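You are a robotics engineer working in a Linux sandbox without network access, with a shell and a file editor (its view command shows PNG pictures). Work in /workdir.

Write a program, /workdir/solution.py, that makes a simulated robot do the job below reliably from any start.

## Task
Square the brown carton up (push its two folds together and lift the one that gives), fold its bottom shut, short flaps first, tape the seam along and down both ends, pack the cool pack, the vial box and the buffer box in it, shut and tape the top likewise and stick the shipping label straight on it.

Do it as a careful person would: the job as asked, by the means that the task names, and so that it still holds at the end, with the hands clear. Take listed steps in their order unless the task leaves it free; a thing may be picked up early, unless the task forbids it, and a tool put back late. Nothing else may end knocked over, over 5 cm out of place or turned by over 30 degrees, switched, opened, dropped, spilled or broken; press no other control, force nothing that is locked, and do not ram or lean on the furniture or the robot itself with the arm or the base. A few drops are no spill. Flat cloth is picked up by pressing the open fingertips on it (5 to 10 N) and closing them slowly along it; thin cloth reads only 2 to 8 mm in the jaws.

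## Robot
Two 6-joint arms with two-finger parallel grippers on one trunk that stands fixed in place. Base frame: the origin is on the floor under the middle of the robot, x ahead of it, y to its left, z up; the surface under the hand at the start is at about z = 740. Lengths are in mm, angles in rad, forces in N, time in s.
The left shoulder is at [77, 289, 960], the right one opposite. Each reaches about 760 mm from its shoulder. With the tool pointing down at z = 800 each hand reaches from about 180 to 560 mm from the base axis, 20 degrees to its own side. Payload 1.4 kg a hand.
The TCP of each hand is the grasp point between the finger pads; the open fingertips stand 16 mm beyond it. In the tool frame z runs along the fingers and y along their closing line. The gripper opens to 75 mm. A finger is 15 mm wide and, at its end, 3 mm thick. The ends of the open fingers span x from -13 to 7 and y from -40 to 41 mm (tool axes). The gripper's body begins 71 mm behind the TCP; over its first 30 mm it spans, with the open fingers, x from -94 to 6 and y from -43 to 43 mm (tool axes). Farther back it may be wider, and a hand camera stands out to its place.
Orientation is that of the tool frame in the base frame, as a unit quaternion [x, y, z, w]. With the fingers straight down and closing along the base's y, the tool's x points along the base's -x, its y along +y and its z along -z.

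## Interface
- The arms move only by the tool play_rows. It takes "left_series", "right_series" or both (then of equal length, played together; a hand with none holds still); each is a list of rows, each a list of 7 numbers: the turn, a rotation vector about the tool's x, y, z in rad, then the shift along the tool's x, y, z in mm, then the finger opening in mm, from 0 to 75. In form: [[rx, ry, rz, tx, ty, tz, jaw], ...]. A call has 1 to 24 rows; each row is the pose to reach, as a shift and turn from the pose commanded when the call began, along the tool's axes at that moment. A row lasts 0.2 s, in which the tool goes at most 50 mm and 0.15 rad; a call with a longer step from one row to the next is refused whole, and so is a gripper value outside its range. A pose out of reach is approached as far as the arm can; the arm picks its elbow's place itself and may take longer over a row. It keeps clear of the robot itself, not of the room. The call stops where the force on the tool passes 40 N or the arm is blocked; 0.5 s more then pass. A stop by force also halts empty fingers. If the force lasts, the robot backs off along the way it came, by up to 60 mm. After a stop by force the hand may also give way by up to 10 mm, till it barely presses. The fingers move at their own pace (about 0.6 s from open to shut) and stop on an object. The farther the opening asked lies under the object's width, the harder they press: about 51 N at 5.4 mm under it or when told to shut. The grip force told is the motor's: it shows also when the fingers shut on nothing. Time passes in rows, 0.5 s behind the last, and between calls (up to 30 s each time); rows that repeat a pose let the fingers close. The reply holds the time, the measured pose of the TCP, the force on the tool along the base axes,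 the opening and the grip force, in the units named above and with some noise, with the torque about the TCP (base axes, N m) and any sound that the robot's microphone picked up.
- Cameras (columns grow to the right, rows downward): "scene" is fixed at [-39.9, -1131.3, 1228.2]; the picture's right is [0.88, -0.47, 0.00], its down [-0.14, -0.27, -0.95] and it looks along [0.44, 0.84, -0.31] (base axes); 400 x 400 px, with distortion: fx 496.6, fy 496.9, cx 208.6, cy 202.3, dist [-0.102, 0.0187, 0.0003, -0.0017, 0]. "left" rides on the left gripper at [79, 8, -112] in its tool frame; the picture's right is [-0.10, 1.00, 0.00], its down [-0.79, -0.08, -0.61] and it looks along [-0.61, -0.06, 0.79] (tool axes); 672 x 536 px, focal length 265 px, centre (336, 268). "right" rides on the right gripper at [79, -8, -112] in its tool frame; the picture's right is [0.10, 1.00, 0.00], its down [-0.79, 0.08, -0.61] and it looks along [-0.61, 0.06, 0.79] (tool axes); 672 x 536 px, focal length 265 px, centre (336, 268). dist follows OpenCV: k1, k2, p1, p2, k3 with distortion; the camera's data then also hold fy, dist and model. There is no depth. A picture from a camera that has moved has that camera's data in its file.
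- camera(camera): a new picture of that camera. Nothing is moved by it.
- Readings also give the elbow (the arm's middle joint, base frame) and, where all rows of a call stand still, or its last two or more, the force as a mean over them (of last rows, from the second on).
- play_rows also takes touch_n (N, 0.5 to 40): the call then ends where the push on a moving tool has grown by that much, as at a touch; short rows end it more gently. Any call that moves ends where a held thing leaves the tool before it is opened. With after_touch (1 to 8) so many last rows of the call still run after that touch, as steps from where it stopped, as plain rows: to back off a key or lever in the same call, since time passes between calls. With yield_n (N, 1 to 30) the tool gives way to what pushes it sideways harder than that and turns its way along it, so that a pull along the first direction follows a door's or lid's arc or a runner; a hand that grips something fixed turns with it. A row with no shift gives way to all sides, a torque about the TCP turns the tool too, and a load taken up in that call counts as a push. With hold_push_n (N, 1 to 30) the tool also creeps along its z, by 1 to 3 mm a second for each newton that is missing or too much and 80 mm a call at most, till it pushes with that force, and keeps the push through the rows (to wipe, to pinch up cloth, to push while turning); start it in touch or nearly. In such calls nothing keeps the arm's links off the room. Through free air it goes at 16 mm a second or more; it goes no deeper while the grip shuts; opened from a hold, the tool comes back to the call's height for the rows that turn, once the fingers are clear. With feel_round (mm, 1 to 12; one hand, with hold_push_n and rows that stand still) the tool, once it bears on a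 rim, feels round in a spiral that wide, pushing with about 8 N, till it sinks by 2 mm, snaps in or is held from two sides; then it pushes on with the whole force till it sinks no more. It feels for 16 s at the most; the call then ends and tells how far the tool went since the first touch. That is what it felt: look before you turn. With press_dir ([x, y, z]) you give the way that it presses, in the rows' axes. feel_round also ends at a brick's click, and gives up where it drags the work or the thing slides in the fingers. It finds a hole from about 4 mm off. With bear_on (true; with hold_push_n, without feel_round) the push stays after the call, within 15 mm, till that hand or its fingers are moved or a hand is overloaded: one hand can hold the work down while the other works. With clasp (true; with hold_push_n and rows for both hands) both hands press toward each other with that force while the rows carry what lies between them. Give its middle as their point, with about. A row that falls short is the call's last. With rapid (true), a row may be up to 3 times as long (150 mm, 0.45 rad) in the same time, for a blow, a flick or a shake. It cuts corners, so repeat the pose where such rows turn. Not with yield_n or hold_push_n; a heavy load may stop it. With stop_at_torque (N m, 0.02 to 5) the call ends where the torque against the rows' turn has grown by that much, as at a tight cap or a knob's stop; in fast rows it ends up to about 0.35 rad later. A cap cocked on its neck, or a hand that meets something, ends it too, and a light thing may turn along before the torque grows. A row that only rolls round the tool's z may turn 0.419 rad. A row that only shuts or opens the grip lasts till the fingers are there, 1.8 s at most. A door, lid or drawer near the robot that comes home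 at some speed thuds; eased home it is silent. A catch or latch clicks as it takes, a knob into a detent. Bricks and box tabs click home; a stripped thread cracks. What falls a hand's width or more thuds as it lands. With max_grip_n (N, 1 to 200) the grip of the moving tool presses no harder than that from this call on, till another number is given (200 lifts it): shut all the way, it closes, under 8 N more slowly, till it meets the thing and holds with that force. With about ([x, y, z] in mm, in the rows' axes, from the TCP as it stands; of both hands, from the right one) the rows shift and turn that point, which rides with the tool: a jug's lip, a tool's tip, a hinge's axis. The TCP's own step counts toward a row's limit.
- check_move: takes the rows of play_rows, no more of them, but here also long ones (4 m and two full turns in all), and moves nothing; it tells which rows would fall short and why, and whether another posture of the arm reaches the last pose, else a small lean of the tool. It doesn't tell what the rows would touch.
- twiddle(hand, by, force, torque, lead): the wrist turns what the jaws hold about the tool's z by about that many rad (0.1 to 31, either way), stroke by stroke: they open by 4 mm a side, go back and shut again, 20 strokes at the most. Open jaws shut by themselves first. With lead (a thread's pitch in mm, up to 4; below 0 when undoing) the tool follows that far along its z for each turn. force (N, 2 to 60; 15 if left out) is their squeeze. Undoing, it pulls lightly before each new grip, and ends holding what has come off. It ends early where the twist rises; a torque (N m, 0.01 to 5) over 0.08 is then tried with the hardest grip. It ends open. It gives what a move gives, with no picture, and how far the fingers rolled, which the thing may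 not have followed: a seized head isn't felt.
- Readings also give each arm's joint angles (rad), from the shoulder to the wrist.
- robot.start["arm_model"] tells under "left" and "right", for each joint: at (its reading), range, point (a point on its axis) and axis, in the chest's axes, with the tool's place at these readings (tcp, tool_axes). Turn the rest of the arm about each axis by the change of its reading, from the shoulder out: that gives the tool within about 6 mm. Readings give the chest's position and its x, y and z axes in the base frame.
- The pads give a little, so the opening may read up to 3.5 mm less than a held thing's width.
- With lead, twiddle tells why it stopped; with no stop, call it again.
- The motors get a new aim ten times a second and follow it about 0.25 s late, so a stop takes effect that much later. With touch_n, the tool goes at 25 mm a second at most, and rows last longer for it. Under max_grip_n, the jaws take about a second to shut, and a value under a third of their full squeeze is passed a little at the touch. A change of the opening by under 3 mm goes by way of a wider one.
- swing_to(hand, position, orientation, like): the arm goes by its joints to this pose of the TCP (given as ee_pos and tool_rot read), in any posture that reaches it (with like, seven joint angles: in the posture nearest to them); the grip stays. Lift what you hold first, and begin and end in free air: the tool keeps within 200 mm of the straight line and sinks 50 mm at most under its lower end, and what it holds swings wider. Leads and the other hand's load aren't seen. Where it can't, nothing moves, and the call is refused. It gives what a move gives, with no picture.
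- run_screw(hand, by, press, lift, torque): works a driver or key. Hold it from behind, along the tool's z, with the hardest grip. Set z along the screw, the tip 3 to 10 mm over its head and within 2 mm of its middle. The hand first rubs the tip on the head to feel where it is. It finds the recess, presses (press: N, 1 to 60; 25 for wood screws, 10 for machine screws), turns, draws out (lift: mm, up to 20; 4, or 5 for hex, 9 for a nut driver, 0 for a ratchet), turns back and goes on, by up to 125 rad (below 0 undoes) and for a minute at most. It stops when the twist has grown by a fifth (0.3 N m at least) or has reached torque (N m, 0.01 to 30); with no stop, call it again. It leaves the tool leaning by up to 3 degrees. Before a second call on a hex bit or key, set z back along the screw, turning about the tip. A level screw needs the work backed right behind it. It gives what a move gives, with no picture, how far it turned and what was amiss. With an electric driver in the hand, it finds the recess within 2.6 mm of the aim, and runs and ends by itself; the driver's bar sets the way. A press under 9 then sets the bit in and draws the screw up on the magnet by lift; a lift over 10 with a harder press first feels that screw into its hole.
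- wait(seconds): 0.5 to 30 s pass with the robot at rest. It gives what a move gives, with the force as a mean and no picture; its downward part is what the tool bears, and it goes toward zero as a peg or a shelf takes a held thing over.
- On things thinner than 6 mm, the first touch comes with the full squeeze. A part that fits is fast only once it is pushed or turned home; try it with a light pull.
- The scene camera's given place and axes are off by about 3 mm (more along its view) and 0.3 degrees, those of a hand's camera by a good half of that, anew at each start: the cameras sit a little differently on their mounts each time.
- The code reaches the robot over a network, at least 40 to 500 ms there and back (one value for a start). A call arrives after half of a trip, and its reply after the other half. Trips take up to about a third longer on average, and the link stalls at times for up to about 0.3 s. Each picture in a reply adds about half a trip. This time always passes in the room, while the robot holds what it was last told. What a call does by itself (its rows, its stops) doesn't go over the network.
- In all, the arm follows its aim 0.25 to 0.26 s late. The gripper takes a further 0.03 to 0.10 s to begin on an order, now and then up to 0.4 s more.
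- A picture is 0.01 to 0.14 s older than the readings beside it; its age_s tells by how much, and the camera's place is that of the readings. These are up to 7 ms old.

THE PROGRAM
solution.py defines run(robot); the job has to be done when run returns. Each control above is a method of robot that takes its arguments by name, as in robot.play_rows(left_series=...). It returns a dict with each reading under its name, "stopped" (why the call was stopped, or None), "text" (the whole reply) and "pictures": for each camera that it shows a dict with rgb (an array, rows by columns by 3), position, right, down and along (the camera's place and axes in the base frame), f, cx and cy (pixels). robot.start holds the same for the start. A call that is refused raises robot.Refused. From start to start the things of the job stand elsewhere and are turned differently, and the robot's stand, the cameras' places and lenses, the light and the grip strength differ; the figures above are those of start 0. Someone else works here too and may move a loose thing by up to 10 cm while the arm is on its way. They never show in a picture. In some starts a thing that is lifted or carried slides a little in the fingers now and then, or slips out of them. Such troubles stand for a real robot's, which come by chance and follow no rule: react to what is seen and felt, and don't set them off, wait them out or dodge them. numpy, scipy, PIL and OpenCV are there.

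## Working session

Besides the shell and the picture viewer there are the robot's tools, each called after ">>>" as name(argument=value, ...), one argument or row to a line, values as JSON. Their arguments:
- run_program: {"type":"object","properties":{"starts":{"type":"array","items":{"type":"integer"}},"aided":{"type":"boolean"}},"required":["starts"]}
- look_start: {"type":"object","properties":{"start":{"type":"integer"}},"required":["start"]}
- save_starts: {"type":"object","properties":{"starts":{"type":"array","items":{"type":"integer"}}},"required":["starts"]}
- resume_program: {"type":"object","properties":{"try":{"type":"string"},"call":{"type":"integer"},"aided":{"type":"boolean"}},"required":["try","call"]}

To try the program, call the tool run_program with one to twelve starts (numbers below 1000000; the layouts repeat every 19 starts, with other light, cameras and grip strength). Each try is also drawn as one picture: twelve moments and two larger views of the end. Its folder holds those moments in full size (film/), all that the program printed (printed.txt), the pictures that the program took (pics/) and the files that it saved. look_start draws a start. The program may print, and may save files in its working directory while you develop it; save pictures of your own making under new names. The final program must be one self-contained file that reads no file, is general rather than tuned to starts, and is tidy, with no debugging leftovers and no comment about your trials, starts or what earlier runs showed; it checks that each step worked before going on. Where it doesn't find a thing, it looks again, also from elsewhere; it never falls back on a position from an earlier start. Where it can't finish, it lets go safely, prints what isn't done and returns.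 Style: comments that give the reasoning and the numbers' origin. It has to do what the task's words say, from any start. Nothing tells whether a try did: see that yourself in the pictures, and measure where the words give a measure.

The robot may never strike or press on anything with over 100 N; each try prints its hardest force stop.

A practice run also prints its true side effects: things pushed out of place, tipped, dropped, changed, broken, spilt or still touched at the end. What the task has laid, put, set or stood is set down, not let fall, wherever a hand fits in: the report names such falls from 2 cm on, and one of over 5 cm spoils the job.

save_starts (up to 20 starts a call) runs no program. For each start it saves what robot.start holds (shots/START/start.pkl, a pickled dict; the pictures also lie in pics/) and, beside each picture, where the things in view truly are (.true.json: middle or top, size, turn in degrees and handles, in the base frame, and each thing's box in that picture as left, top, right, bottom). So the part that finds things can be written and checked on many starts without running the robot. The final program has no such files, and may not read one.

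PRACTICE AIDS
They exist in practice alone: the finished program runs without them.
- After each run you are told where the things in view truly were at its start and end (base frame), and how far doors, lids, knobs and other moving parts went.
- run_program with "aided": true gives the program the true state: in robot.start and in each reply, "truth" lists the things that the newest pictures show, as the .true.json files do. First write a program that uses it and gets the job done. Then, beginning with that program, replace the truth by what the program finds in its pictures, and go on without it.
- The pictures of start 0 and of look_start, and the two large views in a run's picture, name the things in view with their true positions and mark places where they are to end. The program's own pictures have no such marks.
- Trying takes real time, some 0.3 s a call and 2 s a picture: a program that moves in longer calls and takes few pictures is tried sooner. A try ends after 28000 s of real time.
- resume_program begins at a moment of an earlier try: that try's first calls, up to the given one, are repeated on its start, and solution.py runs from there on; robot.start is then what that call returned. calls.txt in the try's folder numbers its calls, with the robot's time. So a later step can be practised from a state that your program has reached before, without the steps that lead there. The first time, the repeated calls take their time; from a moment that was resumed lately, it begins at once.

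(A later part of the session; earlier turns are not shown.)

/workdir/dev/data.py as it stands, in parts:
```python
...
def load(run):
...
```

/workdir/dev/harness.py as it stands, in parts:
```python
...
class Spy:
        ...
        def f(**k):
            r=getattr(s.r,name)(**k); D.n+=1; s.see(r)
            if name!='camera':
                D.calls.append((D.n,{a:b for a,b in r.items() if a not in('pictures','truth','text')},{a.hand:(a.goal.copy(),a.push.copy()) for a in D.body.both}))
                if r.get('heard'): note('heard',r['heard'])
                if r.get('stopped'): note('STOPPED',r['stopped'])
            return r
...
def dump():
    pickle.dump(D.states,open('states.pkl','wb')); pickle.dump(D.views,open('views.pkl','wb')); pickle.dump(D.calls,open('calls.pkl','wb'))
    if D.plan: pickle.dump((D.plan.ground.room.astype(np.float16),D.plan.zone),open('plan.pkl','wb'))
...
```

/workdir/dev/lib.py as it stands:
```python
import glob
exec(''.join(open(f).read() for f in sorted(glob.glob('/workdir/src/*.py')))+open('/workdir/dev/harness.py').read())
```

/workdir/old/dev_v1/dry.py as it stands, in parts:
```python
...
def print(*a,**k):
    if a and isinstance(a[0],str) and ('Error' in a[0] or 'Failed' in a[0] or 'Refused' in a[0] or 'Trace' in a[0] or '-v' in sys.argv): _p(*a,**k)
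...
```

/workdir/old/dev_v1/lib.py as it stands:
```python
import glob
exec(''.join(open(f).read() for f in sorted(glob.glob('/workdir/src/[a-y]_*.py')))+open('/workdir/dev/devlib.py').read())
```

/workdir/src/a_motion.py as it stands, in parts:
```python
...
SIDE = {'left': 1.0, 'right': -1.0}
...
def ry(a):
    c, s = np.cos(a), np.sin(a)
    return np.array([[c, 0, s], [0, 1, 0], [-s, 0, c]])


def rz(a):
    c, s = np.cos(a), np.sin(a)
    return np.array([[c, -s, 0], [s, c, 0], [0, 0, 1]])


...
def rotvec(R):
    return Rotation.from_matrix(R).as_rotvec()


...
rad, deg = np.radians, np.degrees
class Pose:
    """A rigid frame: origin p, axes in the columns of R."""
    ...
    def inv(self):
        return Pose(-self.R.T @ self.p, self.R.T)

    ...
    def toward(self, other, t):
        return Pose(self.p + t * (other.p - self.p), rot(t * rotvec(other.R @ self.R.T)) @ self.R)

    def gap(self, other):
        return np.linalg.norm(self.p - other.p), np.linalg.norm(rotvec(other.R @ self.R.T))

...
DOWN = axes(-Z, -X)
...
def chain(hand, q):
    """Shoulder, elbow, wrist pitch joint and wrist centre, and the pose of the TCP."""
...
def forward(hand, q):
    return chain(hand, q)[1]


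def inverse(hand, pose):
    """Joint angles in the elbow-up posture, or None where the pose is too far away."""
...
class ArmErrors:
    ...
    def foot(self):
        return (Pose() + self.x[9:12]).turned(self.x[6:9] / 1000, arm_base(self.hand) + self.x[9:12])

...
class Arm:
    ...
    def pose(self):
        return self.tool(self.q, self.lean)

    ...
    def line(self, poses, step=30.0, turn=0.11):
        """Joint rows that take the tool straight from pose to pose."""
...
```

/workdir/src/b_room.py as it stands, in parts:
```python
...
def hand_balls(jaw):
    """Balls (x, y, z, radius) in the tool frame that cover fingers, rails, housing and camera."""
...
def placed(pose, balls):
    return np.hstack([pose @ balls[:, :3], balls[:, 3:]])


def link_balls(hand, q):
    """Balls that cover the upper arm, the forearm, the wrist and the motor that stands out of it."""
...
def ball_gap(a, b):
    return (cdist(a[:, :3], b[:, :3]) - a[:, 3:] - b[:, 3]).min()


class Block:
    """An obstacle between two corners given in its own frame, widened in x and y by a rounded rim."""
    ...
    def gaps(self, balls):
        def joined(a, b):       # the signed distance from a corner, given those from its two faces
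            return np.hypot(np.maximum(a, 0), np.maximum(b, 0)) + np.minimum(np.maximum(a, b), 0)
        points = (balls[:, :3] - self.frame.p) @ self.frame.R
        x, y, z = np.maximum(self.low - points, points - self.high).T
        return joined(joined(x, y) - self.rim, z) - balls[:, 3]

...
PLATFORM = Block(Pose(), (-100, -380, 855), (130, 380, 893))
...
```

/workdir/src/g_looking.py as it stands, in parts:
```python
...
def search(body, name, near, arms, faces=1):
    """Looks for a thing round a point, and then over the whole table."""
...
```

>>> run_program(
  starts=[7,26,45],
)

```text
start 7: the program ran to its end; ended at 118 s after 313 calls; force stops 0; side effects: none; picture: runs/073_start7/film.png
truly, at the start (base frame, mm): brown carton middle [415.0, 75.0, 742.0], turned -90.0 degrees; cool pack middle [554.0, 380.0, 752.0], turned 157.0 degrees; brown carton inside top [370.0, 75.0, 818.0], turned -90.0 degrees; vial box middle [370.0, 260.0, 760.0], turned -2.0 degrees; buffer box middle [502.0, 255.0, 758.0], turned -47.0 degrees; shipping label middle [600.0, -225.0, 815.0], turned -90.0 degrees; brown carton back bottom flap middle [326.0, -75.0, 751.0], turned to 0.0 degrees (shut 90.0, open 0.0); brown carton left bottom flap middle [330.0, 110.0, 748.0], turned to 0.0 degrees (shut 90.0, open 0.0); brown carton back wall middle [415.0, -75.0, 751.0], turned to 178.0 degrees (shut 90.0, open 0.0); brown carton front bottom flap middle [326.0, 75.0, 742.0], turned to 0.0 degrees (shut 90.0, open 0.0); brown carton left wall middle [415.0, 110.0, 748.0], turned to 2.0 degrees (shut 90.0, open 0.0); brown carton back top flap middle [504.0, -75.0, 751.0], turned to 0.0 degrees (shut 90.0, open 0.0); brown carton left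 top flap middle [500.0, 110.0, 748.0], turned to 0.0 degrees (shut 90.0, open 0.0); brown carton front top flap middle [504.0, 75.0, 742.0], turned to 0.0 degrees (shut 90.0, open 0.0); red tape gun middle [439.0, -351.0, 769.0], turned 10.0 degrees; label feeder middle [626.0, -225.0, 777.0], turned -90.0 degrees
truly, at the end (base frame, mm): brown carton middle [415.0, 75.0, 742.0], turned -90.0 degrees; cool pack middle [554.0, 380.0, 752.0], turned 157.0 degrees; brown carton inside top [370.0, 75.0, 818.0], turned -90.0 degrees; vial box middle [370.0, 260.0, 760.0], turned -2.0 degrees; buffer box middle [502.0, 255.0, 758.0], turned -47.0 degrees; shipping label middle [600.0, -225.0, 815.0], turned -90.0 degrees; red tape gun middle [439.0, -351.0, 769.0], turned 10.0 degrees; brown carton right bottom flap middle [330.0, -110.0, 744.0], turned to -0.0 degrees (shut 90.0, open 0.0); brown carton left bottom flap middle [330.0, 110.0, 748.0], turned to 0.0 degrees (shut 90.0, open 0.0); brown carton right wall middle [415.0, -110.0, 744.0], turned to 2.0 degrees (shut 90.0, open 0.0); brown carton left wall middle [415.0, 110.0, 748.0], turned to 2.0 degrees (shut 90.0, open 0.0); rotor bucket middle [575.0, -650.0, 784.0], turned -95.0 degrees; brown carton back bottom flap middle [326.0, -75.0, 751.0], turned to 0.0 degrees (shut 90.0, open 0.0); label feeder middle [626.0, -225.0, 777.0], turned -90.0 degrees; brown carton back wall middle [415.0, -75.0, 751.0], turned to 178.0 degrees (shut 90.0, open 0.0); brown carton front bottom flap middle [326.0, 75.0, 742.0], turned to 0.0 degrees (shut 90.0, open 0.0)
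truly, parts that move: brown carton back bottom flap turns from 90 (shut) to 0 (open) degrees: 0 at the start, 0 to 0 on the way, 0 at the end; brown carton left bottom flap turns from 90 (shut) to 0 (open) degrees: 0 at the start, 0 to 0 on the way, 0 at the end; brown carton back wall turns from 90 (shut) to 0 (open) degrees: 178 at the start, 178 to 178 on the way, 178 at the end; brown carton front bottom flap turns from 90 (shut) to 0 (open) degrees: 0 at the start, 0 to 0 on the way, 0 at the end; brown carton left wall turns from 90 (shut) to 0 (open) degrees: 2 at the start, 2 to 2 on the way, 2 at the end; brown carton back top flap turns from 90 (shut) to 0 (open) degrees: 0 at the start, 0 to 0 on the way, 0 at the end; brown carton left top flap turns from 90 (shut) to 0 (open) degrees: 0 at the start, 0 to 0 on the way, 0 at the end; brown carton front top flap turns from 90 (shut) to 0 (open) degrees: 0 at the start, 0 to 0 on the way, 0 at the end
310

start 26: the program ran to its end; ended at 66 s after 397 calls; force stops 0; side effects: none; picture: runs/073_start26/film.png
truly, at the start (base frame, mm): brown carton middle [415.0, 75.0, 742.0], turned -90.0 degrees; cool pack middle [554.0, 380.0, 752.0], turned 157.0 degrees; brown carton inside top [370.0, 75.0, 818.0], turned -90.0 degrees; vial box middle [370.0, 260.0, 760.0], turned -2.0 degrees; buffer box middle [502.0, 255.0, 758.0], turned -47.0 degrees; shipping label middle [600.0, -225.0, 815.0], turned -90.0 degrees; brown carton back bottom flap middle [326.0, -75.0, 751.0], turned to 0.0 degrees (shut 90.0, open 0.0); brown carton front bottom flap middle [326.0, 75.0, 742.0], turned to 0.0 degrees (shut 90.0, open 0.0); brown carton back wall middle [415.0, -75.0, 751.0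], turned to 178.0 degrees (shut 90.0, open 0.0); brown carton left bottom flap middle [330.0, 110.0, 748.0], turned to 0.0 degrees (shut 90.0, open 0.0); brown carton left wall middle [415.0, 110.0, 748.0], turned to 2.0 degrees (shut 90.0, open 0.0); brown carton back top flap middle [504.0, -75.0, 751.0], turned to 0.0 degrees (shut 90.0, open 0.0); brown carton front top flap middle [504.0, 75.0, 742.0], turned to 0.0 degrees (shut 90.0, open 0.0); brown carton left top flap middle [500.0, 110.0, 748.0], turned to 0.0 degrees (shut 90.0, open 0.0); red tape gun middle [439.0, -351.0, 769.0], turned 10.0 degrees; label feeder middle [626.0, -225.0, 777.0], turned -90.0 degrees
truly, at the end (base frame, mm): brown carton middle [415.0, 75.0, 742.0], turned -90.0 degrees; cool pack middle [554.0, 380.0, 752.0], turned 157.0 degrees; brown carton inside top [370.0, 75.0, 818.0], turned -90.0 degrees; vial box middle [370.0, 260.0, 760.0], turned -2.0 degrees; buffer box middle [502.0, 255.0, 758.0], turned -47.0 degrees; shipping label middle [600.0, -225.0, 815.0], turned -90.0 degrees; red tape gun middle [439.0, -351.0, 769.0], turned 10.0 degrees; brown carton right bottom flap middle [330.0, -110.0, 744.0], turned to -0.0 degrees (shut 90.0, open 0.0); brown carton left bottom flap middle [330.0, 110.0, 748.0], turned to 0.0 degrees (shut 90.0, open 0.0); brown carton right wall middle [415.0, -110.0, 744.0], turned to 2.0 degrees (shut 90.0, open 0.0); brown carton left wall middle [415.0, 110.0, 748.0], turned to 2.0 degrees (shut 90.0, open 0.0); rotor bucket middle [575.0, -650.0, 784.0], turned -95.0 degrees; brown carton back bottom flap middle [326.0, -75.0, 751.0], turned to 0.0 degrees (shut 90.0, open 0.0); label feeder middle [626.0, -225.0, 777.0],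 turned -90.0 degrees; brown carton front bottom flap middle [326.0, 75.0, 742.0], turned to 0.0 degrees (shut 90.0, open 0.0); brown carton back wall middle [415.0, -75.0, 751.0], turned to 178.0 degrees (shut 90.0, open 0.0)
truly, parts that move: brown carton back bottom flap turns from 90 (shut) to 0 (open) degrees: 0 at the start, 0 to 0 on the way, 0 at the end; brown carton front bottom flap turns from 90 (shut) to 0 (open) degrees: 0 at the start, 0 to 0 on the way, 0 at the end; brown carton back wall turns from 90 (shut) to 0 (open) degrees: 178 at the start, 178 to 178 on the way, 178 at the end; brown carton left bottom flap turns from 90 (shut) to 0 (open) degrees: 0 at the start, 0 to 0 on the way, 0 at the end; brown carton left wall turns from 90 (shut) to 0 (open) degrees: 2 at the start, 2 to 2 on the way, 2 at the end; brown carton back top flap turns from 90 (shut) to 0 (open) degrees: 0 at the start, 0 to 0 on the way, 0 at the end; brown carton front top flap turns from 90 (shut) to 0 (open) degrees: 0 at the start, 0 to 0 on the way, 0 at the end; brown carton left top flap turns from 90 (shut) to 0 (open) degrees: 0 at the start, 0 to 0 on the way, 0 at the end
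394

start 45: the program ran to its end; ended at 89 s after 371 calls; force stops 0; side effects: none; picture: runs/073_start45/film.png
truly, at the start (base frame, mm): brown carton middle [415.0, 75.0, 742.0], turned -90.0 degrees; cool pack middle [554.0, 380.0, 752.0], turned 157.0 degrees; brown carton inside top [370.0, 75.0, 818.0], turned -90.0 degrees; vial box middle [370.0, 260.0, 760.0], turned -2.0 degrees; buffer box middle [502.0, 255.0, 758.0], turned -47.0 degrees; shipping label middle [600.0, -225.0, 815.0], turned -90.0 degrees; brown carton back bottom flap middle [326.0, -75.0, 751.0], turned to 0.0 degrees (shut 90.0, open 0.0); brown carton right bottom flap middle [330.0, -110.0, 744.0], turned to -0.0 degrees (shut 90.0, open 0.0); brown carton front bottom flap middle [326.0, 75.0, 742.0], turned to 0.0 degrees (shut 90.0, open 0.0); brown carton back wall middle [415.0, -75.0, 751.0], turned to 178.0 degrees (shut 90.0, open 0.0); brown carton left bottom flap middle [330.0, 110.0, 748.0], turned to 0.0 degrees (shut 90.0, open 0.0); brown carton right wall middle [415.0, -110.0, 744.0], turned to 2.0 degrees (shut 90.0, open 0.0); brown carton left wall middle [415.0, 110.0, 748.0], turned to 2.0 degrees (shut 90.0, open 0.0); brown carton back top flap middle [504.0, -75.0, 751.0], turned to 0.0 degrees (shut 90.0, open 0.0); brown carton right top flap middle [500.0, -110.0, 744.0], turned to -0.0 degrees (shut 90.0, open 0.0); brown carton left top flap middle [500.0, 110.0, 748.0], turned to 0.0 degrees (shut 90.0, open 0.0)
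truly, at the end (base frame, mm): brown carton middle [415.0, 75.0, 742.0], turned -90.0 degrees; cool pack middle [554.0, 380.0, 752.0], turned 157.0 degrees; brown carton inside top [370.0, 75.0, 818.0], turned -90.0 degrees; vial box middle [370.0, 260.0, 760.0], turned -2.0 degrees; buffer box middle [502.0, 255.0, 758.0], turned -47.0 degrees; shipping label middle [600.0, -225.0, 815.0], turned -90.0 degrees; red tape gun middle [439.0, -351.0, 769.0], turned 10.0 degrees; brown carton right bottom flap middle [330.0, -110.0, 744.0], turned to -0.0 degrees (shut 90.0, open 0.0); brown carton left bottom flap middle [330.0, 110.0, 748.0], turned to 0.0 degrees (shut 90.0, open 0.0); brown carton right wall middle [415.0, -110.0, 744.0], turned to 2.0 degrees (shut 90.0, open 0.0); brown carton left wall middle [415.0, 110.0, 748.0], turned to 2.0 degrees (shut 90.0, open 0.0); rotor bucket middle [575.0, -650.0, 784.0], turned -95.0 degrees; brown carton back bottom flap middle [326.0, -75.0, 751.0], turned to 0.0 degrees (shut 90.0, open 0.0); label feeder middle [626.0, -225.0, 777.0], turned -90.0 degrees; brown carton back wall middle [415.0, -75.0, 751.0], turned to 178.0 degrees (shut 90.0, open 0.0); brown carton front bottom flap middle [326.0, 75.0, 742.0], turned to 0.0 degrees (shut 90.0, open 0.0)
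truly, parts that move: brown carton back bottom flap turns from 90 (shut) to 0 (open) degrees: 0 at the start, 0 to 0 on the way, 0 at the end; brown carton right bottom flap turns from 90 (shut) to 0 (open) degrees: -0 at the start, -0 to -0 on the way, -0 at the end; brown carton front bottom flap turns from 90 (shut) to 0 (open) degrees: 0 at the start, 0 to 0 on the way, 0 at the end; brown carton back wall turns from 90 (shut) to 0 (open) degrees: 178 at the start, 178 to 178 on the way, 178 at the end; brown carton left bottom flap turns from 90 (shut) to 0 (open) degrees: 0 at the start, 0 to 0 on the way, 0 at the end; brown carton right wall turns from 90 (shut) to 0 (open) degrees: 2 at the start, 2 to 2 on the way, 2 at the end; brown carton left wall turns from 90 (shut) to 0 (open) degrees: 2 at the start, 2 to 2 on the way, 2 at the end; brown carton back top flap turns from 90 (shut) to 0 (open) degrees: 0 at the start, 0 to 0 on the way, 0 at the end
368
```

```bash
cd /workdir && cat > tmp/guard.py <<'E'
import sys,re; sys.path.insert(0,'dev')
from lib import *
import collections
S=sum((pickle.load(open(f,'rb')) for f in glob.glob('runs/073*/guard.pkl')),[])
cnt=collections.Counter(); B=[];A=[];FREE=[]
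for kind,jaw,a,b,c,text in S:
    a,b=Pose(*a),Pose(*b); c=c and Pose(*c)
    m=re.search(r'left hand would fall short.*?\(row (\d): (.*?); short by ([\d.]+) mm and ([\d.]+) rad',text)
    cnt[kind,m and m.group(1,2),'right hand' in text]+=1
    if m and m.group(1)=='3' and 'right hand' not in text:
        t=1-float(m.group(3))/a.gap(b)[0]; p=a.toward(b,t)
        (B if 'body' in m.group(2) else A if 'other arm' in m.group(2) else []).append((jaw,p,c,a,b,float(m.group(4))))
    elif not m and 'right hand' not in text: FREE.append((jaw,b,c))
def bl(hand,p,jaw): return np.vstack([link_balls(hand,inverse(hand,p)),placed(p,hand_balls(jaw))])
if __name__=='__main__':
    for k,v in cnt.most_common(): print(k,v)
    g=np.array([ball_gap(bl('left',p,j),bl('right',c,j)) for j,p,c,*_ in A]); print(len(g),np.percentile(g,(0,5,25,50,75,95,100)))
    g=np.array([PLATFORM.gap(bl('left',p,j)[4:]) for j,p,c,*_ in B]); print(len(g),np.percentile(g,(0,5,25,50,75,95,100)))
    print(np.percentile([x[-1] for x in A+B],(50,90,100)))
    print(len(hand_balls(75)),hand_balls(75))
E
python3 tmp/guard.py
```

```text
(np.int64(1), ('3', 'the arm would meet the other arm'), False) 369
(np.int64(0), ('3', "the arm would meet the robot's body"), False) 301
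(np.int64(0), None, False) 240
(np.int64(1), None, False) 158
(np.int64(1), ('1', "the arm would meet the robot's body"), False) 4
369 [-47.9 -27.6 -16.6  -3.9   6.1  19.1  40.6]
301 [-42.9 -12.9  13.1  29.4  44.6  67.  101.7]
[0. 0. 0.]
56 [[ -10.   -37.5   16.     1. ]
 [ -30.   -37.5   -4.5    1. ]
 [ -50.   -37.5  -25.     1. ]
 [ -70.   -37.5  -45.5    1. ]
 [ -90.   -37.5  -66.     1. ]
 [ -10.   -40.5   16.     1. ]
 [ -30.   -48.    -4.5    1. ]
 [ -50.   -55.5  -25.     1. ]
 [ -70.   -63.   -45.5    1. ]
 [ -90.   -70.5  -66.     1. ]
 [   6.   -37.5   16.     1. ]
 [   6.   -37.5  -11.3    1. ]
 [   6.   -37.5  -38.7    1. ]
 [   6.   -37.5  -66.     1. ]
 [   6.   -40.5   16.     1. ]
 [   6.   -50.5  -11.3    1. ]
 [   6.   -60.5  -38.7    1. ]
 [   6.   -70.5  -66.     1. ]
 [ -10.    37.5   16.     1. ]
 [ -30.    37.5   -4.5    1. ]
 [ -50.    37.5  -25.     1. ]
 [ -70.    37.5  -45.5    1. ]
 [ -90.    37.5  -66.     1. ]
 [ -10.    40.5   16.     1. ]
 [ -30.    48.    -4.5    1. ]
 [ -50.    55.5  -25.     1. ]
 [ -70.    63.   -45.5    1. ]
 [ -90.    70.5  -66.     1. ]
 [   6.    37.5   16.     1. ]
 [   6.    37.5  -11.3    1. ]
 [   6.    37.5  -38.7    1. ]
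 [   6.    37.5  -66.     1. ]
 [   6.    40.5   16.     1. ]
 [   6.    50.5  -11.3    1. ]
 [   6.    60.5  -38.7    1. ]
 [   6.    70.5  -66.     1. ]
 [ -80.   -40.   -78.    12. ]
 [ -80.   -13.3  -78.    12. ]
 [ -80.    13.3  -78.    12. ]
 [ -80.    40.   -78.    12. ]
 [ -42.   -40.   -78.    12. ]
 [ -42.   -13.3  -78.    12. ]
 [ -42.    13.3  -78.    12. ]
 [ -42.    40.   -78.    12. ]
 [  -4.   -40.   -78.    12. ]
 [  -4.   -13.3  -78.    12. ]
 [  -4.    13.3  -78.    12. ]
 [  -4.    40.   -78.    12. ]
 [ -44.     0.  -110.    35. ]
 [ -44.     0.  -131.7   35. ]
 [ -44.     0.  -153.3   35. ]
 [ -44.     0.  -175.    35. ]
 [   0.     0.  -135.    13. ]
 [  27.5    0.  -135.    13. ]
 [  55.     0.  -135.    13. ]
 [  84.     0.  -122.    31. ]]
```

```bash
cd /workdir && cat > tmp/guard2.py <<'E'
import sys; sys.path.insert(0,'tmp')
from guard import *
from scipy.optimize import least_squares
def frames(hand,p):
    q=inverse(hand,p); (sh,el,pi,wr),_=chain(hand,q); pl=rz(-SIDE[hand]*q[0])
    F=[Pose(p.p,p.R*(1,SIDE[hand],1)),Pose(wr,pl@ry(q[1:4].sum())*(1,SIDE[hand],1)),Pose(pi,pl@ry(q[1:3].sum())*(1,SIDE[hand],1))]
    return np.array([np.c_[f.R,f.p] for f in F])
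def along(a,b,p,ts): return [a.toward(p,t) for t in ts]
LA=np.array([frames('left',p) for j,p,c,*_ in A]); RA=np.array([frames('right',c) for j,p,c,*_ in A]); JA=np.array([x[0] for x in A])
fr=[(j,p,c) for j,p,c in FREE if c]+[(j,a.toward(p,t),c) for j,p,c,a,*_ in A for t in (0.8,)]
LF=np.array([frames('left',p) for j,p,c in fr]); RF=np.array([frames('right',c) for j,p,c in fr])
LB=np.array([frames('left',p) for j,p,c,*_ in B]); LG=np.array([frames('left',p) for j,p,c in FREE if not c]+[frames('left',a.toward(p,.8)) for j,p,c,a,*_ in B])
def pts(F,owner,P): return np.einsum('nkij,kj->nki',F[:,owner],np.c_[P[:,:3],np.ones(len(P))])
def soft(d,T): m=d.min(axis=1); return m-T*np.log(np.exp(-(d-m[:,None])/T).sum(axis=1))
def arm(L,R,owner,P,T):
    a,b=pts(L,owner,P),pts(R,owner,P); d=np.linalg.norm(a[:,:,None]-b[:,None],axis=3)-P[:,3][:,None]-P[:,3]
    return soft(d.reshape(len(L),-1),T)
def bod(L,owner,P,BX,T):
    a=pts(L,owner,P); a[...,1]=np.abs(a[...,1]); ds=[]
    for lo,hi in BX.reshape(-1,2,3):
        e=np.maximum(lo-a,a-hi); ds.append(np.linalg.norm(np.maximum(e,0),axis=2)+np.minimum(e.max(axis=2),0)-P[:,3])
    return soft(np.hstack(ds),T)
if __name__=='__main__':
    P0=np.array([(0,0,0,20),(-15,0,-35,35),(-44,0,-75,45),(-44,0,-120,45),(-44,0,-165,45),(80,0,-120,30),(25,0,-130,20),(-50,30,-70,30),(-50,-30,-70,30),(0,0,0,40),(0,0,-74,40),(-55,0,0,36),(0,0,-60,36),(0,0,-130,36)],float); owner=np.array([0]*9+[1]*3+[2]*2)
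    BX0=np.array([(-100,-380,855),(130,380,893),(-100,-100,700),(90,100,1200),(-100,240,860),(110,360,1000)],float)
    x0=np.r_[P0.ravel(),BX0.ravel()]; x=x0.copy()
    def res(x,T):
        P,BX=x[:P0.size].reshape(-1,4),x[P0.size:]
        return np.r_[arm(LA,RA,owner,P,T),np.minimum(arm(LF,RF,owner,P,T),0),bod(LB,owner,P,BX,T),np.minimum(bod(LG,owner,P,BX,T),0),(x-x0)*.03]
    for T in (6,3,1,.3):
        x=least_squares(res,x,args=(T,),loss='soft_l1',f_scale=3,max_nfev=25).x
        P,BX=x[:P0.size].reshape(-1,4),x[P0.size:]
        print(T,np.percentile(arm(LA,RA,owner,P,T),(0,5,25,50,75,95,100)),np.percentile(bod(LB,owner,P,BX,T),(0,5,25,50,75,95,100)))
    print(np.c_[owner,P]);print(BX.reshape(-1,3))
    e=arm(LA,RA,owner,P,T); print([e[JA==j].mean() for j in (0,75)])
    pickle.dump((owner,P,BX),open('tmp/guard_fit.pkl','wb'))
E
time python3 tmp/guard2.py
```

```text
6 [-16.3  -6.8  -2.5   0.2   3.4   9.7  22.6] [-19.4  -8.9  -2.8   0.1   3.3  13.4  31.2]
3 [-17.6  -7.1  -2.2   0.2   3.5   9.9  24.3] [-20.3  -8.8  -2.4   0.1   3.2  13.4  31. ]
1 [-17.9  -7.2  -2.3   0.4   3.6   9.9  24.3] [-20.1  -8.8  -2.3   0.2   3.2  14.   31. ]
0.3 [-18.   -7.4  -2.3   0.4   3.7   9.9  24.5] [-20.2  -8.8  -2.3   0.1   3.2  14.3  30.7]
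[[   0.     5.2   40.6    9.5    5.4]
 [   0.     1.5  -40.3   -6.4   12.7]
 [   0.    -2.8   71.1  -56.4    1. ]
 [   0.  -100.3   -7.7  -86.6    7. ]
 [   0.   -42.6    3.8 -155.8   35.1]
 [   0.    93.8    5.5 -122.4    9.4]
 [   0.    43.2    5.  -112.6    4.6]
 [   0.   -84.5   57.4  -52.     9. ]
 [   0.   -84.3  -55.5  -58.8   11.8]
 [   1.    -7.8  -16.1  -52.7   31.6]
 [   1.    -6.5   -3.2  -79.6   46. ]
 [   1.   -65.9    0.7   -4.    38.1]
 [   2.    -9.    -1.   -75.    36.1]
 [   2.     1.3   -4.9 -202.1   61.7]]
[[-100.  -380.   781.9]
 [ 162.6  437.3  867.3]
 [-100.  -100.   700. ]
 [ -21.1   43.2 1246.1]
 [-100.   241.5  860. ]
 [ 117.2  356.4  995.2]]
[np.float64(0.9574088905486384), np.float64(0.41354966116223796)]
real	2m5.580s
user	1m49.267s
sys	0m24.577s
```

```bash
cd /workdir && cat > tmp/guard3.py <<'E'
import sys; sys.path.insert(0,'tmp')
from guard import *
img=np.full((620,1500,3),255,np.uint8)
S=[p for j,p,*_ in B]+[p for j,p,c in FREE if not c]
for p in S:
    b=bl('left',p,75); nl=len(b)-56
    for i,(x,y,z,r) in enumerate(b):
        if i<12+0: continue
        col=(0,0,200) if i>=nl+55 else (0,130,0) if i>=nl+36 else (200,0,0) if i>=nl else (150,150,150)
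        k=0 if y<100 else 1 if y<240 else 2 if y<380 else 3
        if x-r<260: cv2.circle(img,(int(k*370+x*1.2),int(600-(z-720)*1.3)),max(1,int(r*1.2)),col,1 if r>2 else -1)
for k in range(4):
    for x in (0,100,200): cv2.line(img,(int(k*370+x*1.2),0),(int(k*370+x*1.2),620),(0,200,255))
for z in (740,800,900,1000,1100): cv2.line(img,(0,int(600-(z-720)*1.3)),(1500,int(600-(z-720)*1.3)),(0,200,255))
cv2.imwrite('tmp/g.png',img)
E
python3 tmp/guard3.py
```

```text
(no output)
```

View /workdir/tmp/g.png

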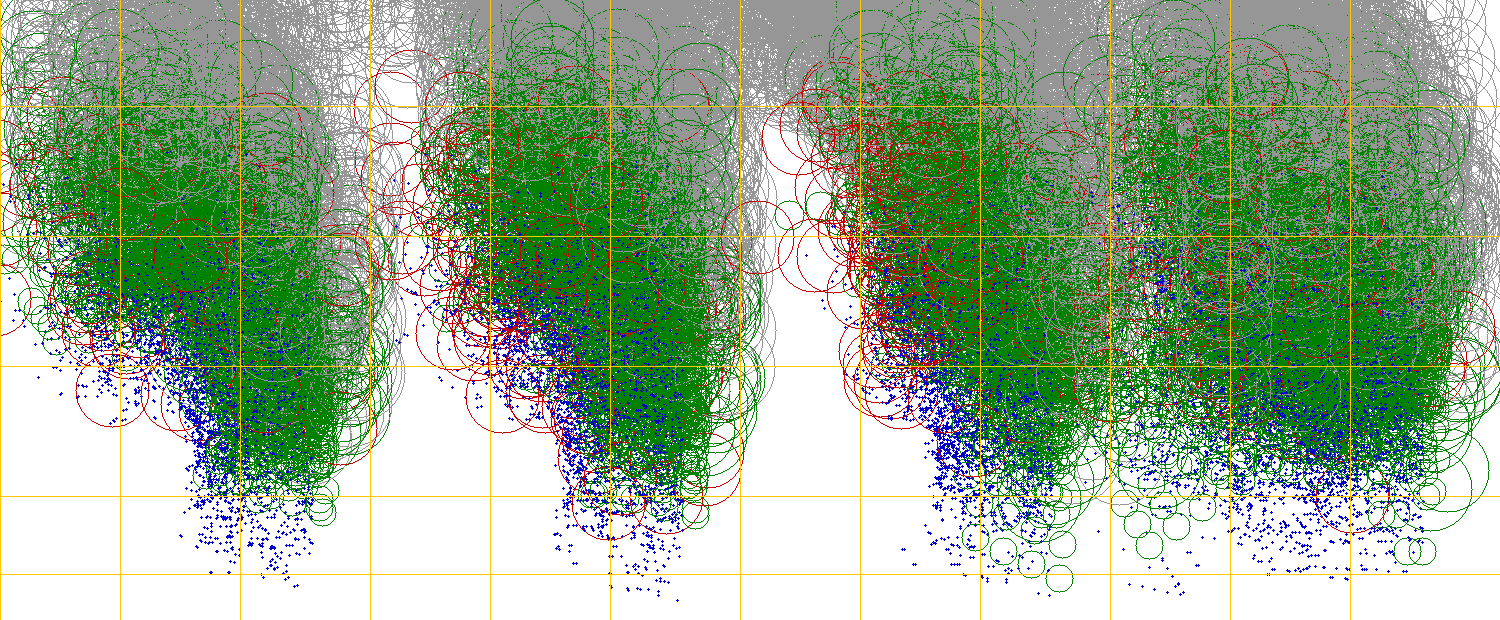

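```bash
cd /workdir && cat > tmp/guard4.py <<'E'
import sys; sys.path.insert(0,'tmp')
from guard import *
P=(0,1,5,25,50,75,95,99,100)
for jaw in (75,60):
    g=np.array([ball_gap(bl('left',p,jaw),bl('right',c,jaw)) for j,p,c,*_ in A]); print(jaw,np.percentile(g,P))
box=Block(Pose(),(-100,-437,0),(162,437,867)); foot=Block(Pose(),(60,300,0),(60,300,995),57)
rows=[]
for j,p,c,*_ in B:
    b=bl('left',p,75)[12:]; g=np.minimum(box.gaps(b),foot.gaps(b)); i=g.argmin(); rows.append((g[i],i-(len(b)-56),*b[i],*p.p))
rows=np.array(rows); print(np.percentile(rows[:,0],P)); o=np.argsort(-rows[:,0]); print(rows[o[:14]]); print(rows[o[-14:]])
rows=[]
for j,p,c,*_ in A:
    a,b=bl('left',p,75),bl('right',c,75); d=cdist(a[:,:3],b[:,:3])-a[:,3:]-b[:,3]; i,k=np.unravel_index(d.argmin(),d.shape); rows.append((d[i,k],i-len(a)+56,k-len(b)+56))
rows=np.array(rows); o=np.argsort(-rows[:,0]); print(rows[o[:12]].T); print(rows[o[-20:]].T)
E
python3 tmp/guard4.py
```

```text
75 [-47.9 -36.6 -27.6 -16.8  -5.6   2.8  15.   18.5  21.9]
60 [-47.9 -36.6 -28.2 -17.1  -4.5   4.   15.7  20.5  24.2]
[-34.8 -27.1 -17.7  -6.7  -2.3   0.8   6.4  15.3 112.3]
[[ 112.3   14.    67.2   21.8  980.3    1.    95.5   31.8 1012.4]
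 [  52.5   14.   152.1  -32.1  920.5    1.   142.1    7.9  935.6]
 [  16.3   17.    69.1  373.8  950.6    1.   144.1  421.6  912.6]
 [  15.3   55.    57.2  239.9 1041.2   31.   159.9  254.   935.3]
 [  13.8    5.   140.7  146.4  881.8    1.   158.6  126.7  917.6]
 [  11.9   55.   127.3  292.8 1036.6   31.   210.   279.3  914.4]
 [  11.5   35.    80.2  233.5  989.7    1.   118.7  181.2  918. ]
 [  10.9   55.    76.4  283.7 1036.9   31.   134.   152.1 1000.6]
 [   9.9   27.   140.9  416.6  877.9    1.   205.9  311.9  925. ]
 [   7.7   35.   106.6  253.7  991.5    1.   173.8  248.6  922. ]
 [   7.5   17.   121.5  322.5  963.8    1.   132.4  394.1  899.6]
 [   7.3   47.   170.1  454.5  851.7   12.   183.7  498.9  777.3]
 [   6.9    5.   104.6  409.9  874.9    1.   120.8  438.9  904.7]
 [   6.8   35.   124.8  300.   990.9    1.   150.7  228.3  931.4]]
[[-18.5  55.  135.  327.4 879.5  31.  225.1 244.7 796.1]
 [-19.4  55.  173.5 216.3 869.1  31.  222.  349.3 825.7]
 [-19.6  55.  107.4 396.3 878.4  31.  186.3 437.1 759.9]
 [-20.1  55.  147.5 -43.9 877.9  31.  280.4  -1.  828.4]
 [-21.3  55.  146.2 158.1 876.7  31.  222.5 232.5 773.8]
 [-22.2  55.  141.4 445.8 863.6  31.  211.7 351.  774. ]
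 [-24.8  55.  122.1 288.6 971.8  31.  187.  169.  913.4]
 [-25.2  55.  159.3 430.7 872.8  31.  208.9 291.9 858.5]
 [-26.6  55.  110.6 399.5 871.4  31.  118.6 535.6 813.3]
 [-26.7  55.  164.8  16.6 870.2  31.  294.1   2.8 799.2]
 [-27.1  55.  116.4 322.8 899.4  31.  238.5 405.7 886.2]
 [-27.5  32.  135.5 372.9 759.1   1.  168.6 344.6 765.2]
 [-29.7  55.   77.9 355.5 984.1  31.  155.3 237.4 939.4]
 [-34.8  55.  113.  304.6 911.1  31.  145.6 161.4 892.3]]
[[21.9 21.5 21.3 19.7 17.9 17.8 17.8 17.8 17.7 17.4 17.3 17. ]
 [17.  -1.  -1.  37.  -5.  -1.  -5.  -7.  21.  21.  37.  -5. ]
 [ 2.  21.  27.  -1.  22.  -1.  -1.  27.  -1.  -1.  -1.  -1. ]]
[[-27.6 -27.6 -28.  -28.3 -28.3 -28.4 -29.7 -30.4 -31.2 -31.6 -34.2 -34.7 -35.  -35.6 -36.4 -36.4 -37.1 -40.1 -40.8 -47.9]
 [ 49.   48.   49.   -3.   48.   49.   17.   55.   55.   38.   48.   48.   55.   55.   55.   48.   48.   55.   55.   48. ]
 [ 55.   35.   55.   55.   55.   55.   48.   41.   38.   55.   55.   39.   48.   46.   48.   55.   55.   48.   48.   55. ]]
```

```bash
cd /workdir && cat > dev/calls.py <<'E'
import sys; sys.path.insert(0,'/workdir/dev')
from lib import *
np.set_printoptions(precision=0,suppress=True,linewidth=220)
d,a,b=sys.argv[1],int(sys.argv[2]),int(sys.argv[3]); hands=sys.argv[4:] or list(SIDE)
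for n,r,g in pickle.load(open(f'/workdir/runs/{d}/calls.pkl','rb')):
    if a<=n<=b and 'left_width' in r:
        o=f'#{n} t{r["t"]:.1f}'
        for h in hands:
            q=np.delete(np.array(r[h+'_joint angles']),2); p=forward(h,q)
            o+=f' | {h[0]} {p.p} w{r[h+"_width"]:.1f} g{r[h+"_grip_force"]:.0f} F{np.array(r[h+"_ft_force"])} q{np.round(1000*q).astype(int)}'
        print(o,r.get('heard') or '',(r.get('stopped') or '')[:60])
E
python3 dev/calls.py 071_start7 160 180 right; ls runs/071_start7/film
```

```text
#161 t323.2 | r [ 479. -485.  808.] w59.6 g0 F[ 4. -2.  5.] q[ -370   761  1456   833  1433 -1611]  
#162 t324.4 | r [ 462. -503.  805.] w59.6 g0 F[ 3. -0.  1.] q[ -407   761  1471   853  1471 -1642]  
#163 t325.6 | r [ 463. -507.  814.] w59.6 g0 F[ 0.  1. -2.] q[ -414   744  1463   867  1473 -1656]  
#164 t326.7 | r [ 463. -507.  816.] w59.6 g0 F[-0.  0. -2.] q[ -414   740  1463   867  1473 -1656]  
#165 t328.5 | r [ 464. -507.  777.] w59.9 g0 F[-1. -2.  6.] q[ -407   810  1510   749  1487 -1649]  
#166 t329.7 | r [ 463. -509.  774.] w59.7 g0 F[-1. -1.  8.] q[ -407   812  1522   728  1503 -1649]  
#167 t330.9 | r [ 463. -510.  773.] w59.7 g1 F[-2. -2. 10.] q[ -407   813  1525   723  1508 -1649]  
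#168 t332.9 | r [ 463. -506.  765.] w22.0 g57 F[-2. -1.  6.] q[ -400   831  1527   709  1506 -1648]  
#169 t334.5 | r [ 465. -508.  785.] w22.0 g57 F[-0.  1. -6.] q[ -407   791  1510   756  1491 -1648]  
#170 t335.8 | r [ 462. -512.  830.] w22.0 g57 F[ 0.  1. -6.] q[ -417   714  1449   895  1491 -1655]  
#171 t339.3 | r [ 419. -340.  828.] w22.0 g57 F[ 7. -3. -5.] q[-129  483 1829  670 1440 -353]  
#172 t340.7 | r [ 426. -337.  812.] w22.0 g57 F[-8. -3. 12.] q[-131  511 1861  579 1412 -346]  
#173 t341.9 | r [ 426. -342.  803.] w22.0 g57 F[-12.  -2.  18.] q[-162  525 1883  536 1365 -393]  
#174 t343.1 | r [ 426. -342.  803.] w22.0 g57 F[-8. -4. 16.] q[-164  525 1883  536 1358 -394]  
#175 t344.9 | r [ 425. -341.  794.] w22.0 g56 F[-14.  -7.  28.] q[-178  552 1887  517 1323 -403]  
#176 t346.1 | r [ 425. -341.  791.] w22.0 g57 F[-16.  -8.  32.] q[-182  557 1895  503 1311 -403]  
#177 t347.2 | r [ 413. -345.  782.] w39.6 g0 F[ 1. -0.  0.] q[-180  576 1901  525 1354 -403]  stopped in row 1 (right hand): the force on the tool passed 
#178 t348.2 | r [ 415. -346.  782.] w39.6 g0 F[-3.  0.  1.] q[-178  576 1901  515 1361 -403]  
#179 t349.2 | r [ 415. -346.  782.] w39.6 g0 F[ 0. -1.  1.] q[-180  576 1901  517 1360 -403]  
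#180 t350.6 | r [ 414. -350.  816.] w60.6 g0 F[-1.  2. -3.] q[-190  501 1861  632 1361 -414]  
00_0s.png
01_22s.png
02_49s.png
03_72s.png
04_90s.png
05_119s.png
06_162s.png
07_205s.png
08_241s.png
09_286s.png
10_358s.png
11_400s.png
```

View /workdir/runs/071_start7/film.png

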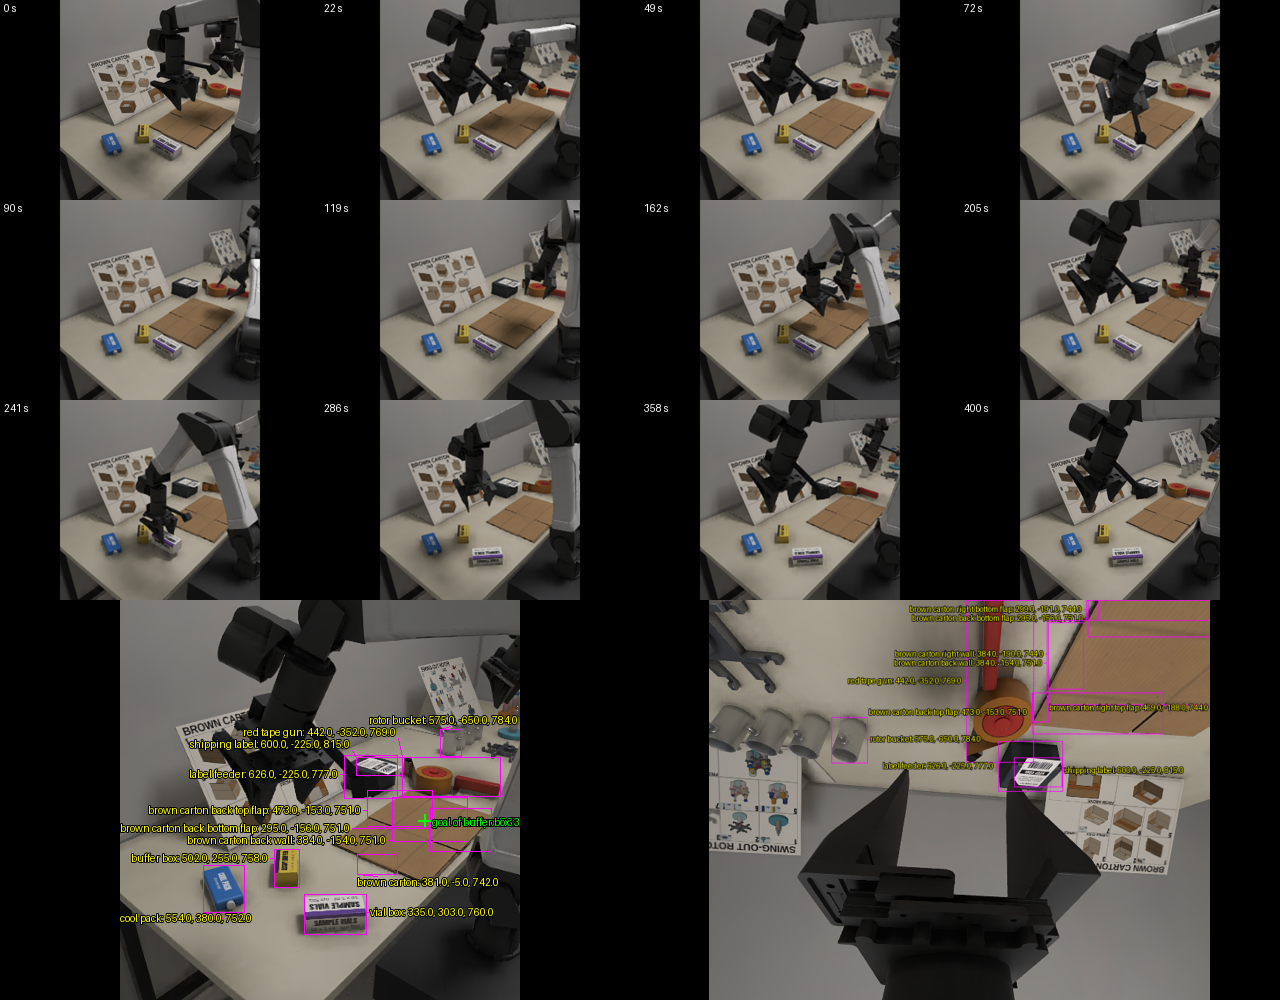

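```bash
cd /workdir && python3 dev/calls.py 071_start7 191 210 right; python3 dev/calls.py 071_start7 91 108 right; python3 - <<'E'
import sys; sys.path.insert(0,'/workdir/dev')
from lib import *
S=[pickle.loads(v) for v in pickle.load(open('runs/071_start7/states.pkl','rb')).values()]
for s in S:
    a=s['arms']['right']
    if a.thing: print(s['n'],a.grasp.inv().p,deg(rotvec(a.grasp.inv().R@DOWN.T)),a.pose.p,forward('right',a.q).p,a.trim*1000)
print(a.errors.x.reshape(6,6))
E
```

```text
#192 t369.3 | r [ 419. -347.  868.] w59.8 g0 F[-7.  2. -1.] q[-136  515 1614  944 1539  -68]  
#194 t371.0 | r [ 419. -348.  818.] w59.8 g0 F[-2.  1.  2.] q[-140  593 1707  778 1534  -79]  
#195 t372.8 | r [ 416. -348.  766.] w59.8 g0 F[-0.  0.  2.] q[-140  696 1772  616 1534  -80]  
#196 t374.0 | r [ 419. -346.  768.] w59.8 g0 F[-5.  1.  1.] q[-131  695 1763  621 1543  -68]  
#197 t375.1 | r [ 418. -346.  767.] w59.8 g0 F[ 1. -0.  2.] q[-136  696 1768  614 1536  -73]  
#198 t377.3 | r [ 418. -347.  766.] w21.6 g57 F[ 2. -0.  2.] q[-138  698 1768  614 1536  -75]  
#199 t379.1 | r [ 424. -346.  797.] w21.6 g57 F[-1. -0. -7.] q[-134  637 1726  700 1534  -75]  
#200 t380.6 | r [ 425. -348.  844.] w21.6 g57 F[ 4.  0. -8.] q[-138  553 1653  850 1534  -77]  
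#201 t382.2 | r [ 370. -385.  840.] w21.6 g57 F[ 5. -1. -4.] q[-232  393 1916  756 1531 -414]  
#202 t383.6 | r [ 369. -385.  797.] w21.6 g57 F[-4.  2. -1.] q[-234  483 1984  600 1531 -419]  
#203 t384.8 | r [ 368. -388.  791.] w21.6 g57 F[-0.  0. -3.] q[-237  497 1990  581 1541 -424]  
#204 t386.6 | r [ 368. -387.  766.] w21.6 g57 F[-0. -2.  1.] q[-236  557 2019  490 1539 -426]  
#205 t387.8 | r [ 366. -388.  765.] w21.6 g56 F[ 0. -0.  5.] q[-236  560 2021  490 1545 -426]  
#206 t389.9 | r [ 365. -388.  765.] w59.9 g0 F[-0. -1.  3.] q[-236  560 2023  490 1545 -426]  
#207 t391.5 | r [ 366. -387.  861.] w59.9 g0 F[-3.  0. -2.] q[-234  367 1866  853 1545 -422]  
#208 t393.1 | r [ 409. -370.  925.] w74.7 g0 F[ 3. -0.  0.] q[-234  195 1826  806 1368 -489]  
#210 t396.2 | r [ 417. -321.  922.] w74.7 g0 F[-5. -1. -1.] q[ -26  222 1805  808 1728  325]  
#92 t196.8 | r [ 365. -385.  817.] w60.2 g0 F[0. 0. 2.] q[-232  438 1958  684 1541 -410]  
#93 t197.9 | r [ 369. -387.  816.] w60.2 g0 F[-3.  1. -0.] q[-232  449 1944  684 1541 -426]  
#94 t199.1 | r [ 363. -385.  815.] w60.2 g0 F[ 4. -0. -1.] q[-232  445 1960  686 1541 -417]  
#95 t200.3 | r [ 368. -386.  819.] w60.2 g0 F[-0.  1. -3.] q[-232  438 1950  686 1541 -415]  
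#96 t202.1 | r [ 363. -385.  767.] w60.2 g0 F[-1.  0.  3.] q[-234  557 2019  511 1541 -414]  
#97 t203.3 | r [ 368. -386.  768.] w60.2 g0 F[-4.  1.  0.] q[-232  559 2007  508 1541 -419]  
#98 t204.4 | r [ 363. -385.  765.] w60.2 g0 F[ 0. -0.  0.] q[-234  559 2023  503 1541 -415]  
#99 t206.6 | r [ 362. -385.  765.] w21.8 g56 F[-2.  0.  2.] q[-232  560 2023  504 1543 -412]  
#100 t208.2 | r [ 373. -386.  796.] w21.8 g57 F[ 2. -0. -7.] q[-232  489 1976  592 1536 -412]  
#101 t209.6 | r [ 373. -385.  843.] w21.8 g57 F[-2.  1. -7.] q[-230  393 1902  763 1536 -410]  
#102 t215.0 | r [ 453. -539.  848.] w21.8 g57 F[-7.  4. -4.] q[ -457   693  1422   927  1553 -1688]  
#103 t216.3 | r [ 454. -540.  802.] w21.8 g57 F[ 0. -0. -2.] q[ -459   768  1487   792  1553 -1693]  
#104 t217.5 | r [ 449. -535.  796.] w21.8 g57 F[ 0. -0. -3.] q[ -456   773  1499   798  1546 -1681]  
#105 t219.3 | r [ 450. -535.  771.] w21.8 g57 F[-0. -0. -1.] q[ -456   820  1529   712  1543 -1682]  
#106 t220.5 | r [ 449. -535.  769.] w21.8 g57 F[-0. -0.  4.] q[ -456   822  1531   710  1548 -1682]  
#107 t222.3 | r [ 448. -534.  765.] w59.7 g0 F[-1. -0.  1.] q[ -454   833  1531   710  1548 -1682]  
#108 t223.9 | r [ 445. -534.  859.] w59.7 g0 F[-0.  1. -2.] q[ -456   695  1367  1037  1550 -1681]  
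101 [-78.8 -17.7  26.7] [-0.   0.4 -0.2] [ 366.7 -381.1  842. ] [ 373.  -385.4  843.2] [ 0.  -2.   1.1 -1.2 -5.2  0.2]
170 [-49.1 -19.2  23.1] [-0.6 -2.   1.6] [ 456.  -503.   825.1] [ 462.4 -511.6  830.4] [-40.  -18.   23.   19.1  40.  -40. ]
200 [-76.9 -18.1  27. ] [0.1 0.1 0. ] [ 418.6 -344.3  842.2] [ 425.2 -348.   844.4] [ 0.5  0.4 -2.8  0.6 -0.1  0.7]
[[  2.8   0.5  -0.2   0.1   0.3   2. ]
 [ -1.6 -13.9   1.3  11.7   4.5  -5.1]
 [  1.3   4.  -26.6  77.6  32.7  14.9]
 [  0.    1.    3.4   3.2   5.6   0.4]
 [ -2.6  -1.5   0.2  -0.4  -0.4  -0.8]
 [  0.    0.2  -1.2   1.    1.4   4.5]]
```

```bash
cd /workdir && python3 dev/calls.py 071_start7 148 161; ls runs/071_start7/pics | tr '\n' ' ' | tail -c 900; sed -n 150,180p runs/071_start7/calls.txt | tr '\n' ';'
```

```text
#148 t299.1 | l [400.  47. 939.] w74.9 g0 F[ 3. 14. -4.] q[ 691  510 1337 1051 1560 -565] | r [ 397. -102.  953.] w74.4 g0 F[ -3. -11.   2.] q[ 466  414 1422 1087 1328 -353]  
#149 t300.6 | l [400.  47. 939.] w74.9 g0 F[ 0. 14. -6.] q[ 691  510 1335 1054 1560 -567] | r [ 397. -102.  953.] w74.4 g0 F[ -4. -10.   2.] q[ 466  414 1422 1087 1328 -353]  
#150 t302.1 | l [400.  47. 939.] w74.9 g0 F[ 0. 15. -5.] q[ 691  510 1335 1054 1560 -567] | r [ 397. -103.  953.] w74.4 g0 F[ -4. -10.   3.] q[ 464  414 1422 1087 1328 -353]  
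#151 t304.1 | l [395.  32. 946.] w74.9 g0 F[ 1.  7. -2.] q[ 712  504 1319 1047 1527 -571] | r [ 400. -107.  974.] w74.4 g0 F[ 1. -6. -3.] q[ 454  408 1347 1159 1335 -354]  
#152 t305.6 | l [396.  32. 946.] w74.9 g0 F[ 2.  8. -1.] q[ 712  504 1318 1045 1527 -571] | r [ 400. -107.  974.] w74.4 g0 F[-2. -8. -4.] q[ 454  408 1346 1159 1335 -354]  
#153 t307.2 | l [396.  32. 946.] w74.9 g0 F[ 1.  8. -2.] q[ 712  504 1318 1045 1527 -571] | r [ 400. -107.  974.] w74.4 g0 F[-1. -8. -4.] q[ 454  408 1346 1159 1335 -354]  
#154 t311.1 | l [354. 394. 993.] w74.9 g0 F[5. 3. 3.] q[-422 -136 1939  873 1257 -417] | r [ 349. -404. 1010.] w74.8 g0 F[ 3. -2.  4.] q[-485 -197 1950  860 1201 -424]  
#155 t313.2 | l [354. 395. 994.] w74.9 g0 F[2. 2. 1.] q[-424 -138 1939  871 1257 -415] | r [ 446. -423.  910.] w74.8 g0 F[-6.  2. -2.] q[-374  353 1696  730 1297 -454]  
#157 t316.1 | l [354. 395. 994.] w74.9 g0 F[3. 1. 2.] q[-424 -138 1939  871 1257 -415] | r [ 465. -378.  914.] w74.8 g0 F[-8.  1. -1.] q[-192  403 1600  798 1649  325]  
#159 t321.5 | l [354. 395. 993.] w74.9 g0 F[2. 1. 2.] q[-424 -138 1941  871 1257 -415] | r [ 480. -488.  851.] w59.6 g0 F[-4.  3.  1.] q[ -375   707  1368   976  1435 -1623]  
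#161 t323.2 | l [354. 395. 993.] w74.9 g0 F[3. 1. 0.] q[-424 -138 1941  871 1257 -415] | r [ 479. -485.  808.] w59.6 g0 F[ 4. -2.  5.] q[ -370   761  1456   833  1433 -1611]  
045_right.png 049_left.json 049_left.png 051_left.json 051_left.png 054_left.json 054_left.png 056_left.json 056_left.png 059_left.json 059_left.png 061_left.json 061_left.png 064_left.json 064_left.png 068_left.json 068_left.png 070_left.json 070_left.png 073_left.json 073_left.png 075_left.json 075_left.png 078_left.json 078_left.png 080_left.json 080_left.png 084_left.json 084_left.png 087_left.json 087_left.png 089_left.json 089_left.png 115_right.json 115_right.png 136_left.json 136_left.png 159_left.json 159_left.png 161_left.json 161_left.png 176_left.json 176_left.png 178_left.json 178_left.png 204_right.json 204_right.png 206_right.json 206_right.png 209_right.json 209_right.png 236_right.json 236_right.png 238_right.json 238_right.png 240_right.json 240_right.png 242_right.json 242_right.png 244_right.json 244_right.png 261_right.json 261_right.png 263_right.json 263_right.png 150 302.1 s play_rows;151 304.1 s play_rows;152 305.6 s play_rows;153 307.2 s play_rows;154 311.1 s play_rows;155 313.2 s play_rows;156 313.5 s camera;157 316.1 s play_rows;158 316.4 s camera;159 321.5 s play_rows;160 321.8 s camera;161 323.2 s play_rows;162 324.4 s play_rows;163 325.6 s play_rows;164 326.7 s play_rows;165 328.5 s play_rows;166 329.7 s play_rows;167 330.9 s play_rows;168 332.9 s play_rows;169 334.5 s play_rows;170 335.8 s play_rows;171 339.3 s play_rows;172 340.7 s play_rows;173 341.9 s play_rows;174 343.1 s play_rows;175 344.9 s play_rows;176 346.1 s play_rows;177 347.2 s play_rows;178 348.2 s swing_to;179 349.2 s swing_to;180 350.6 s play_rows;
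```

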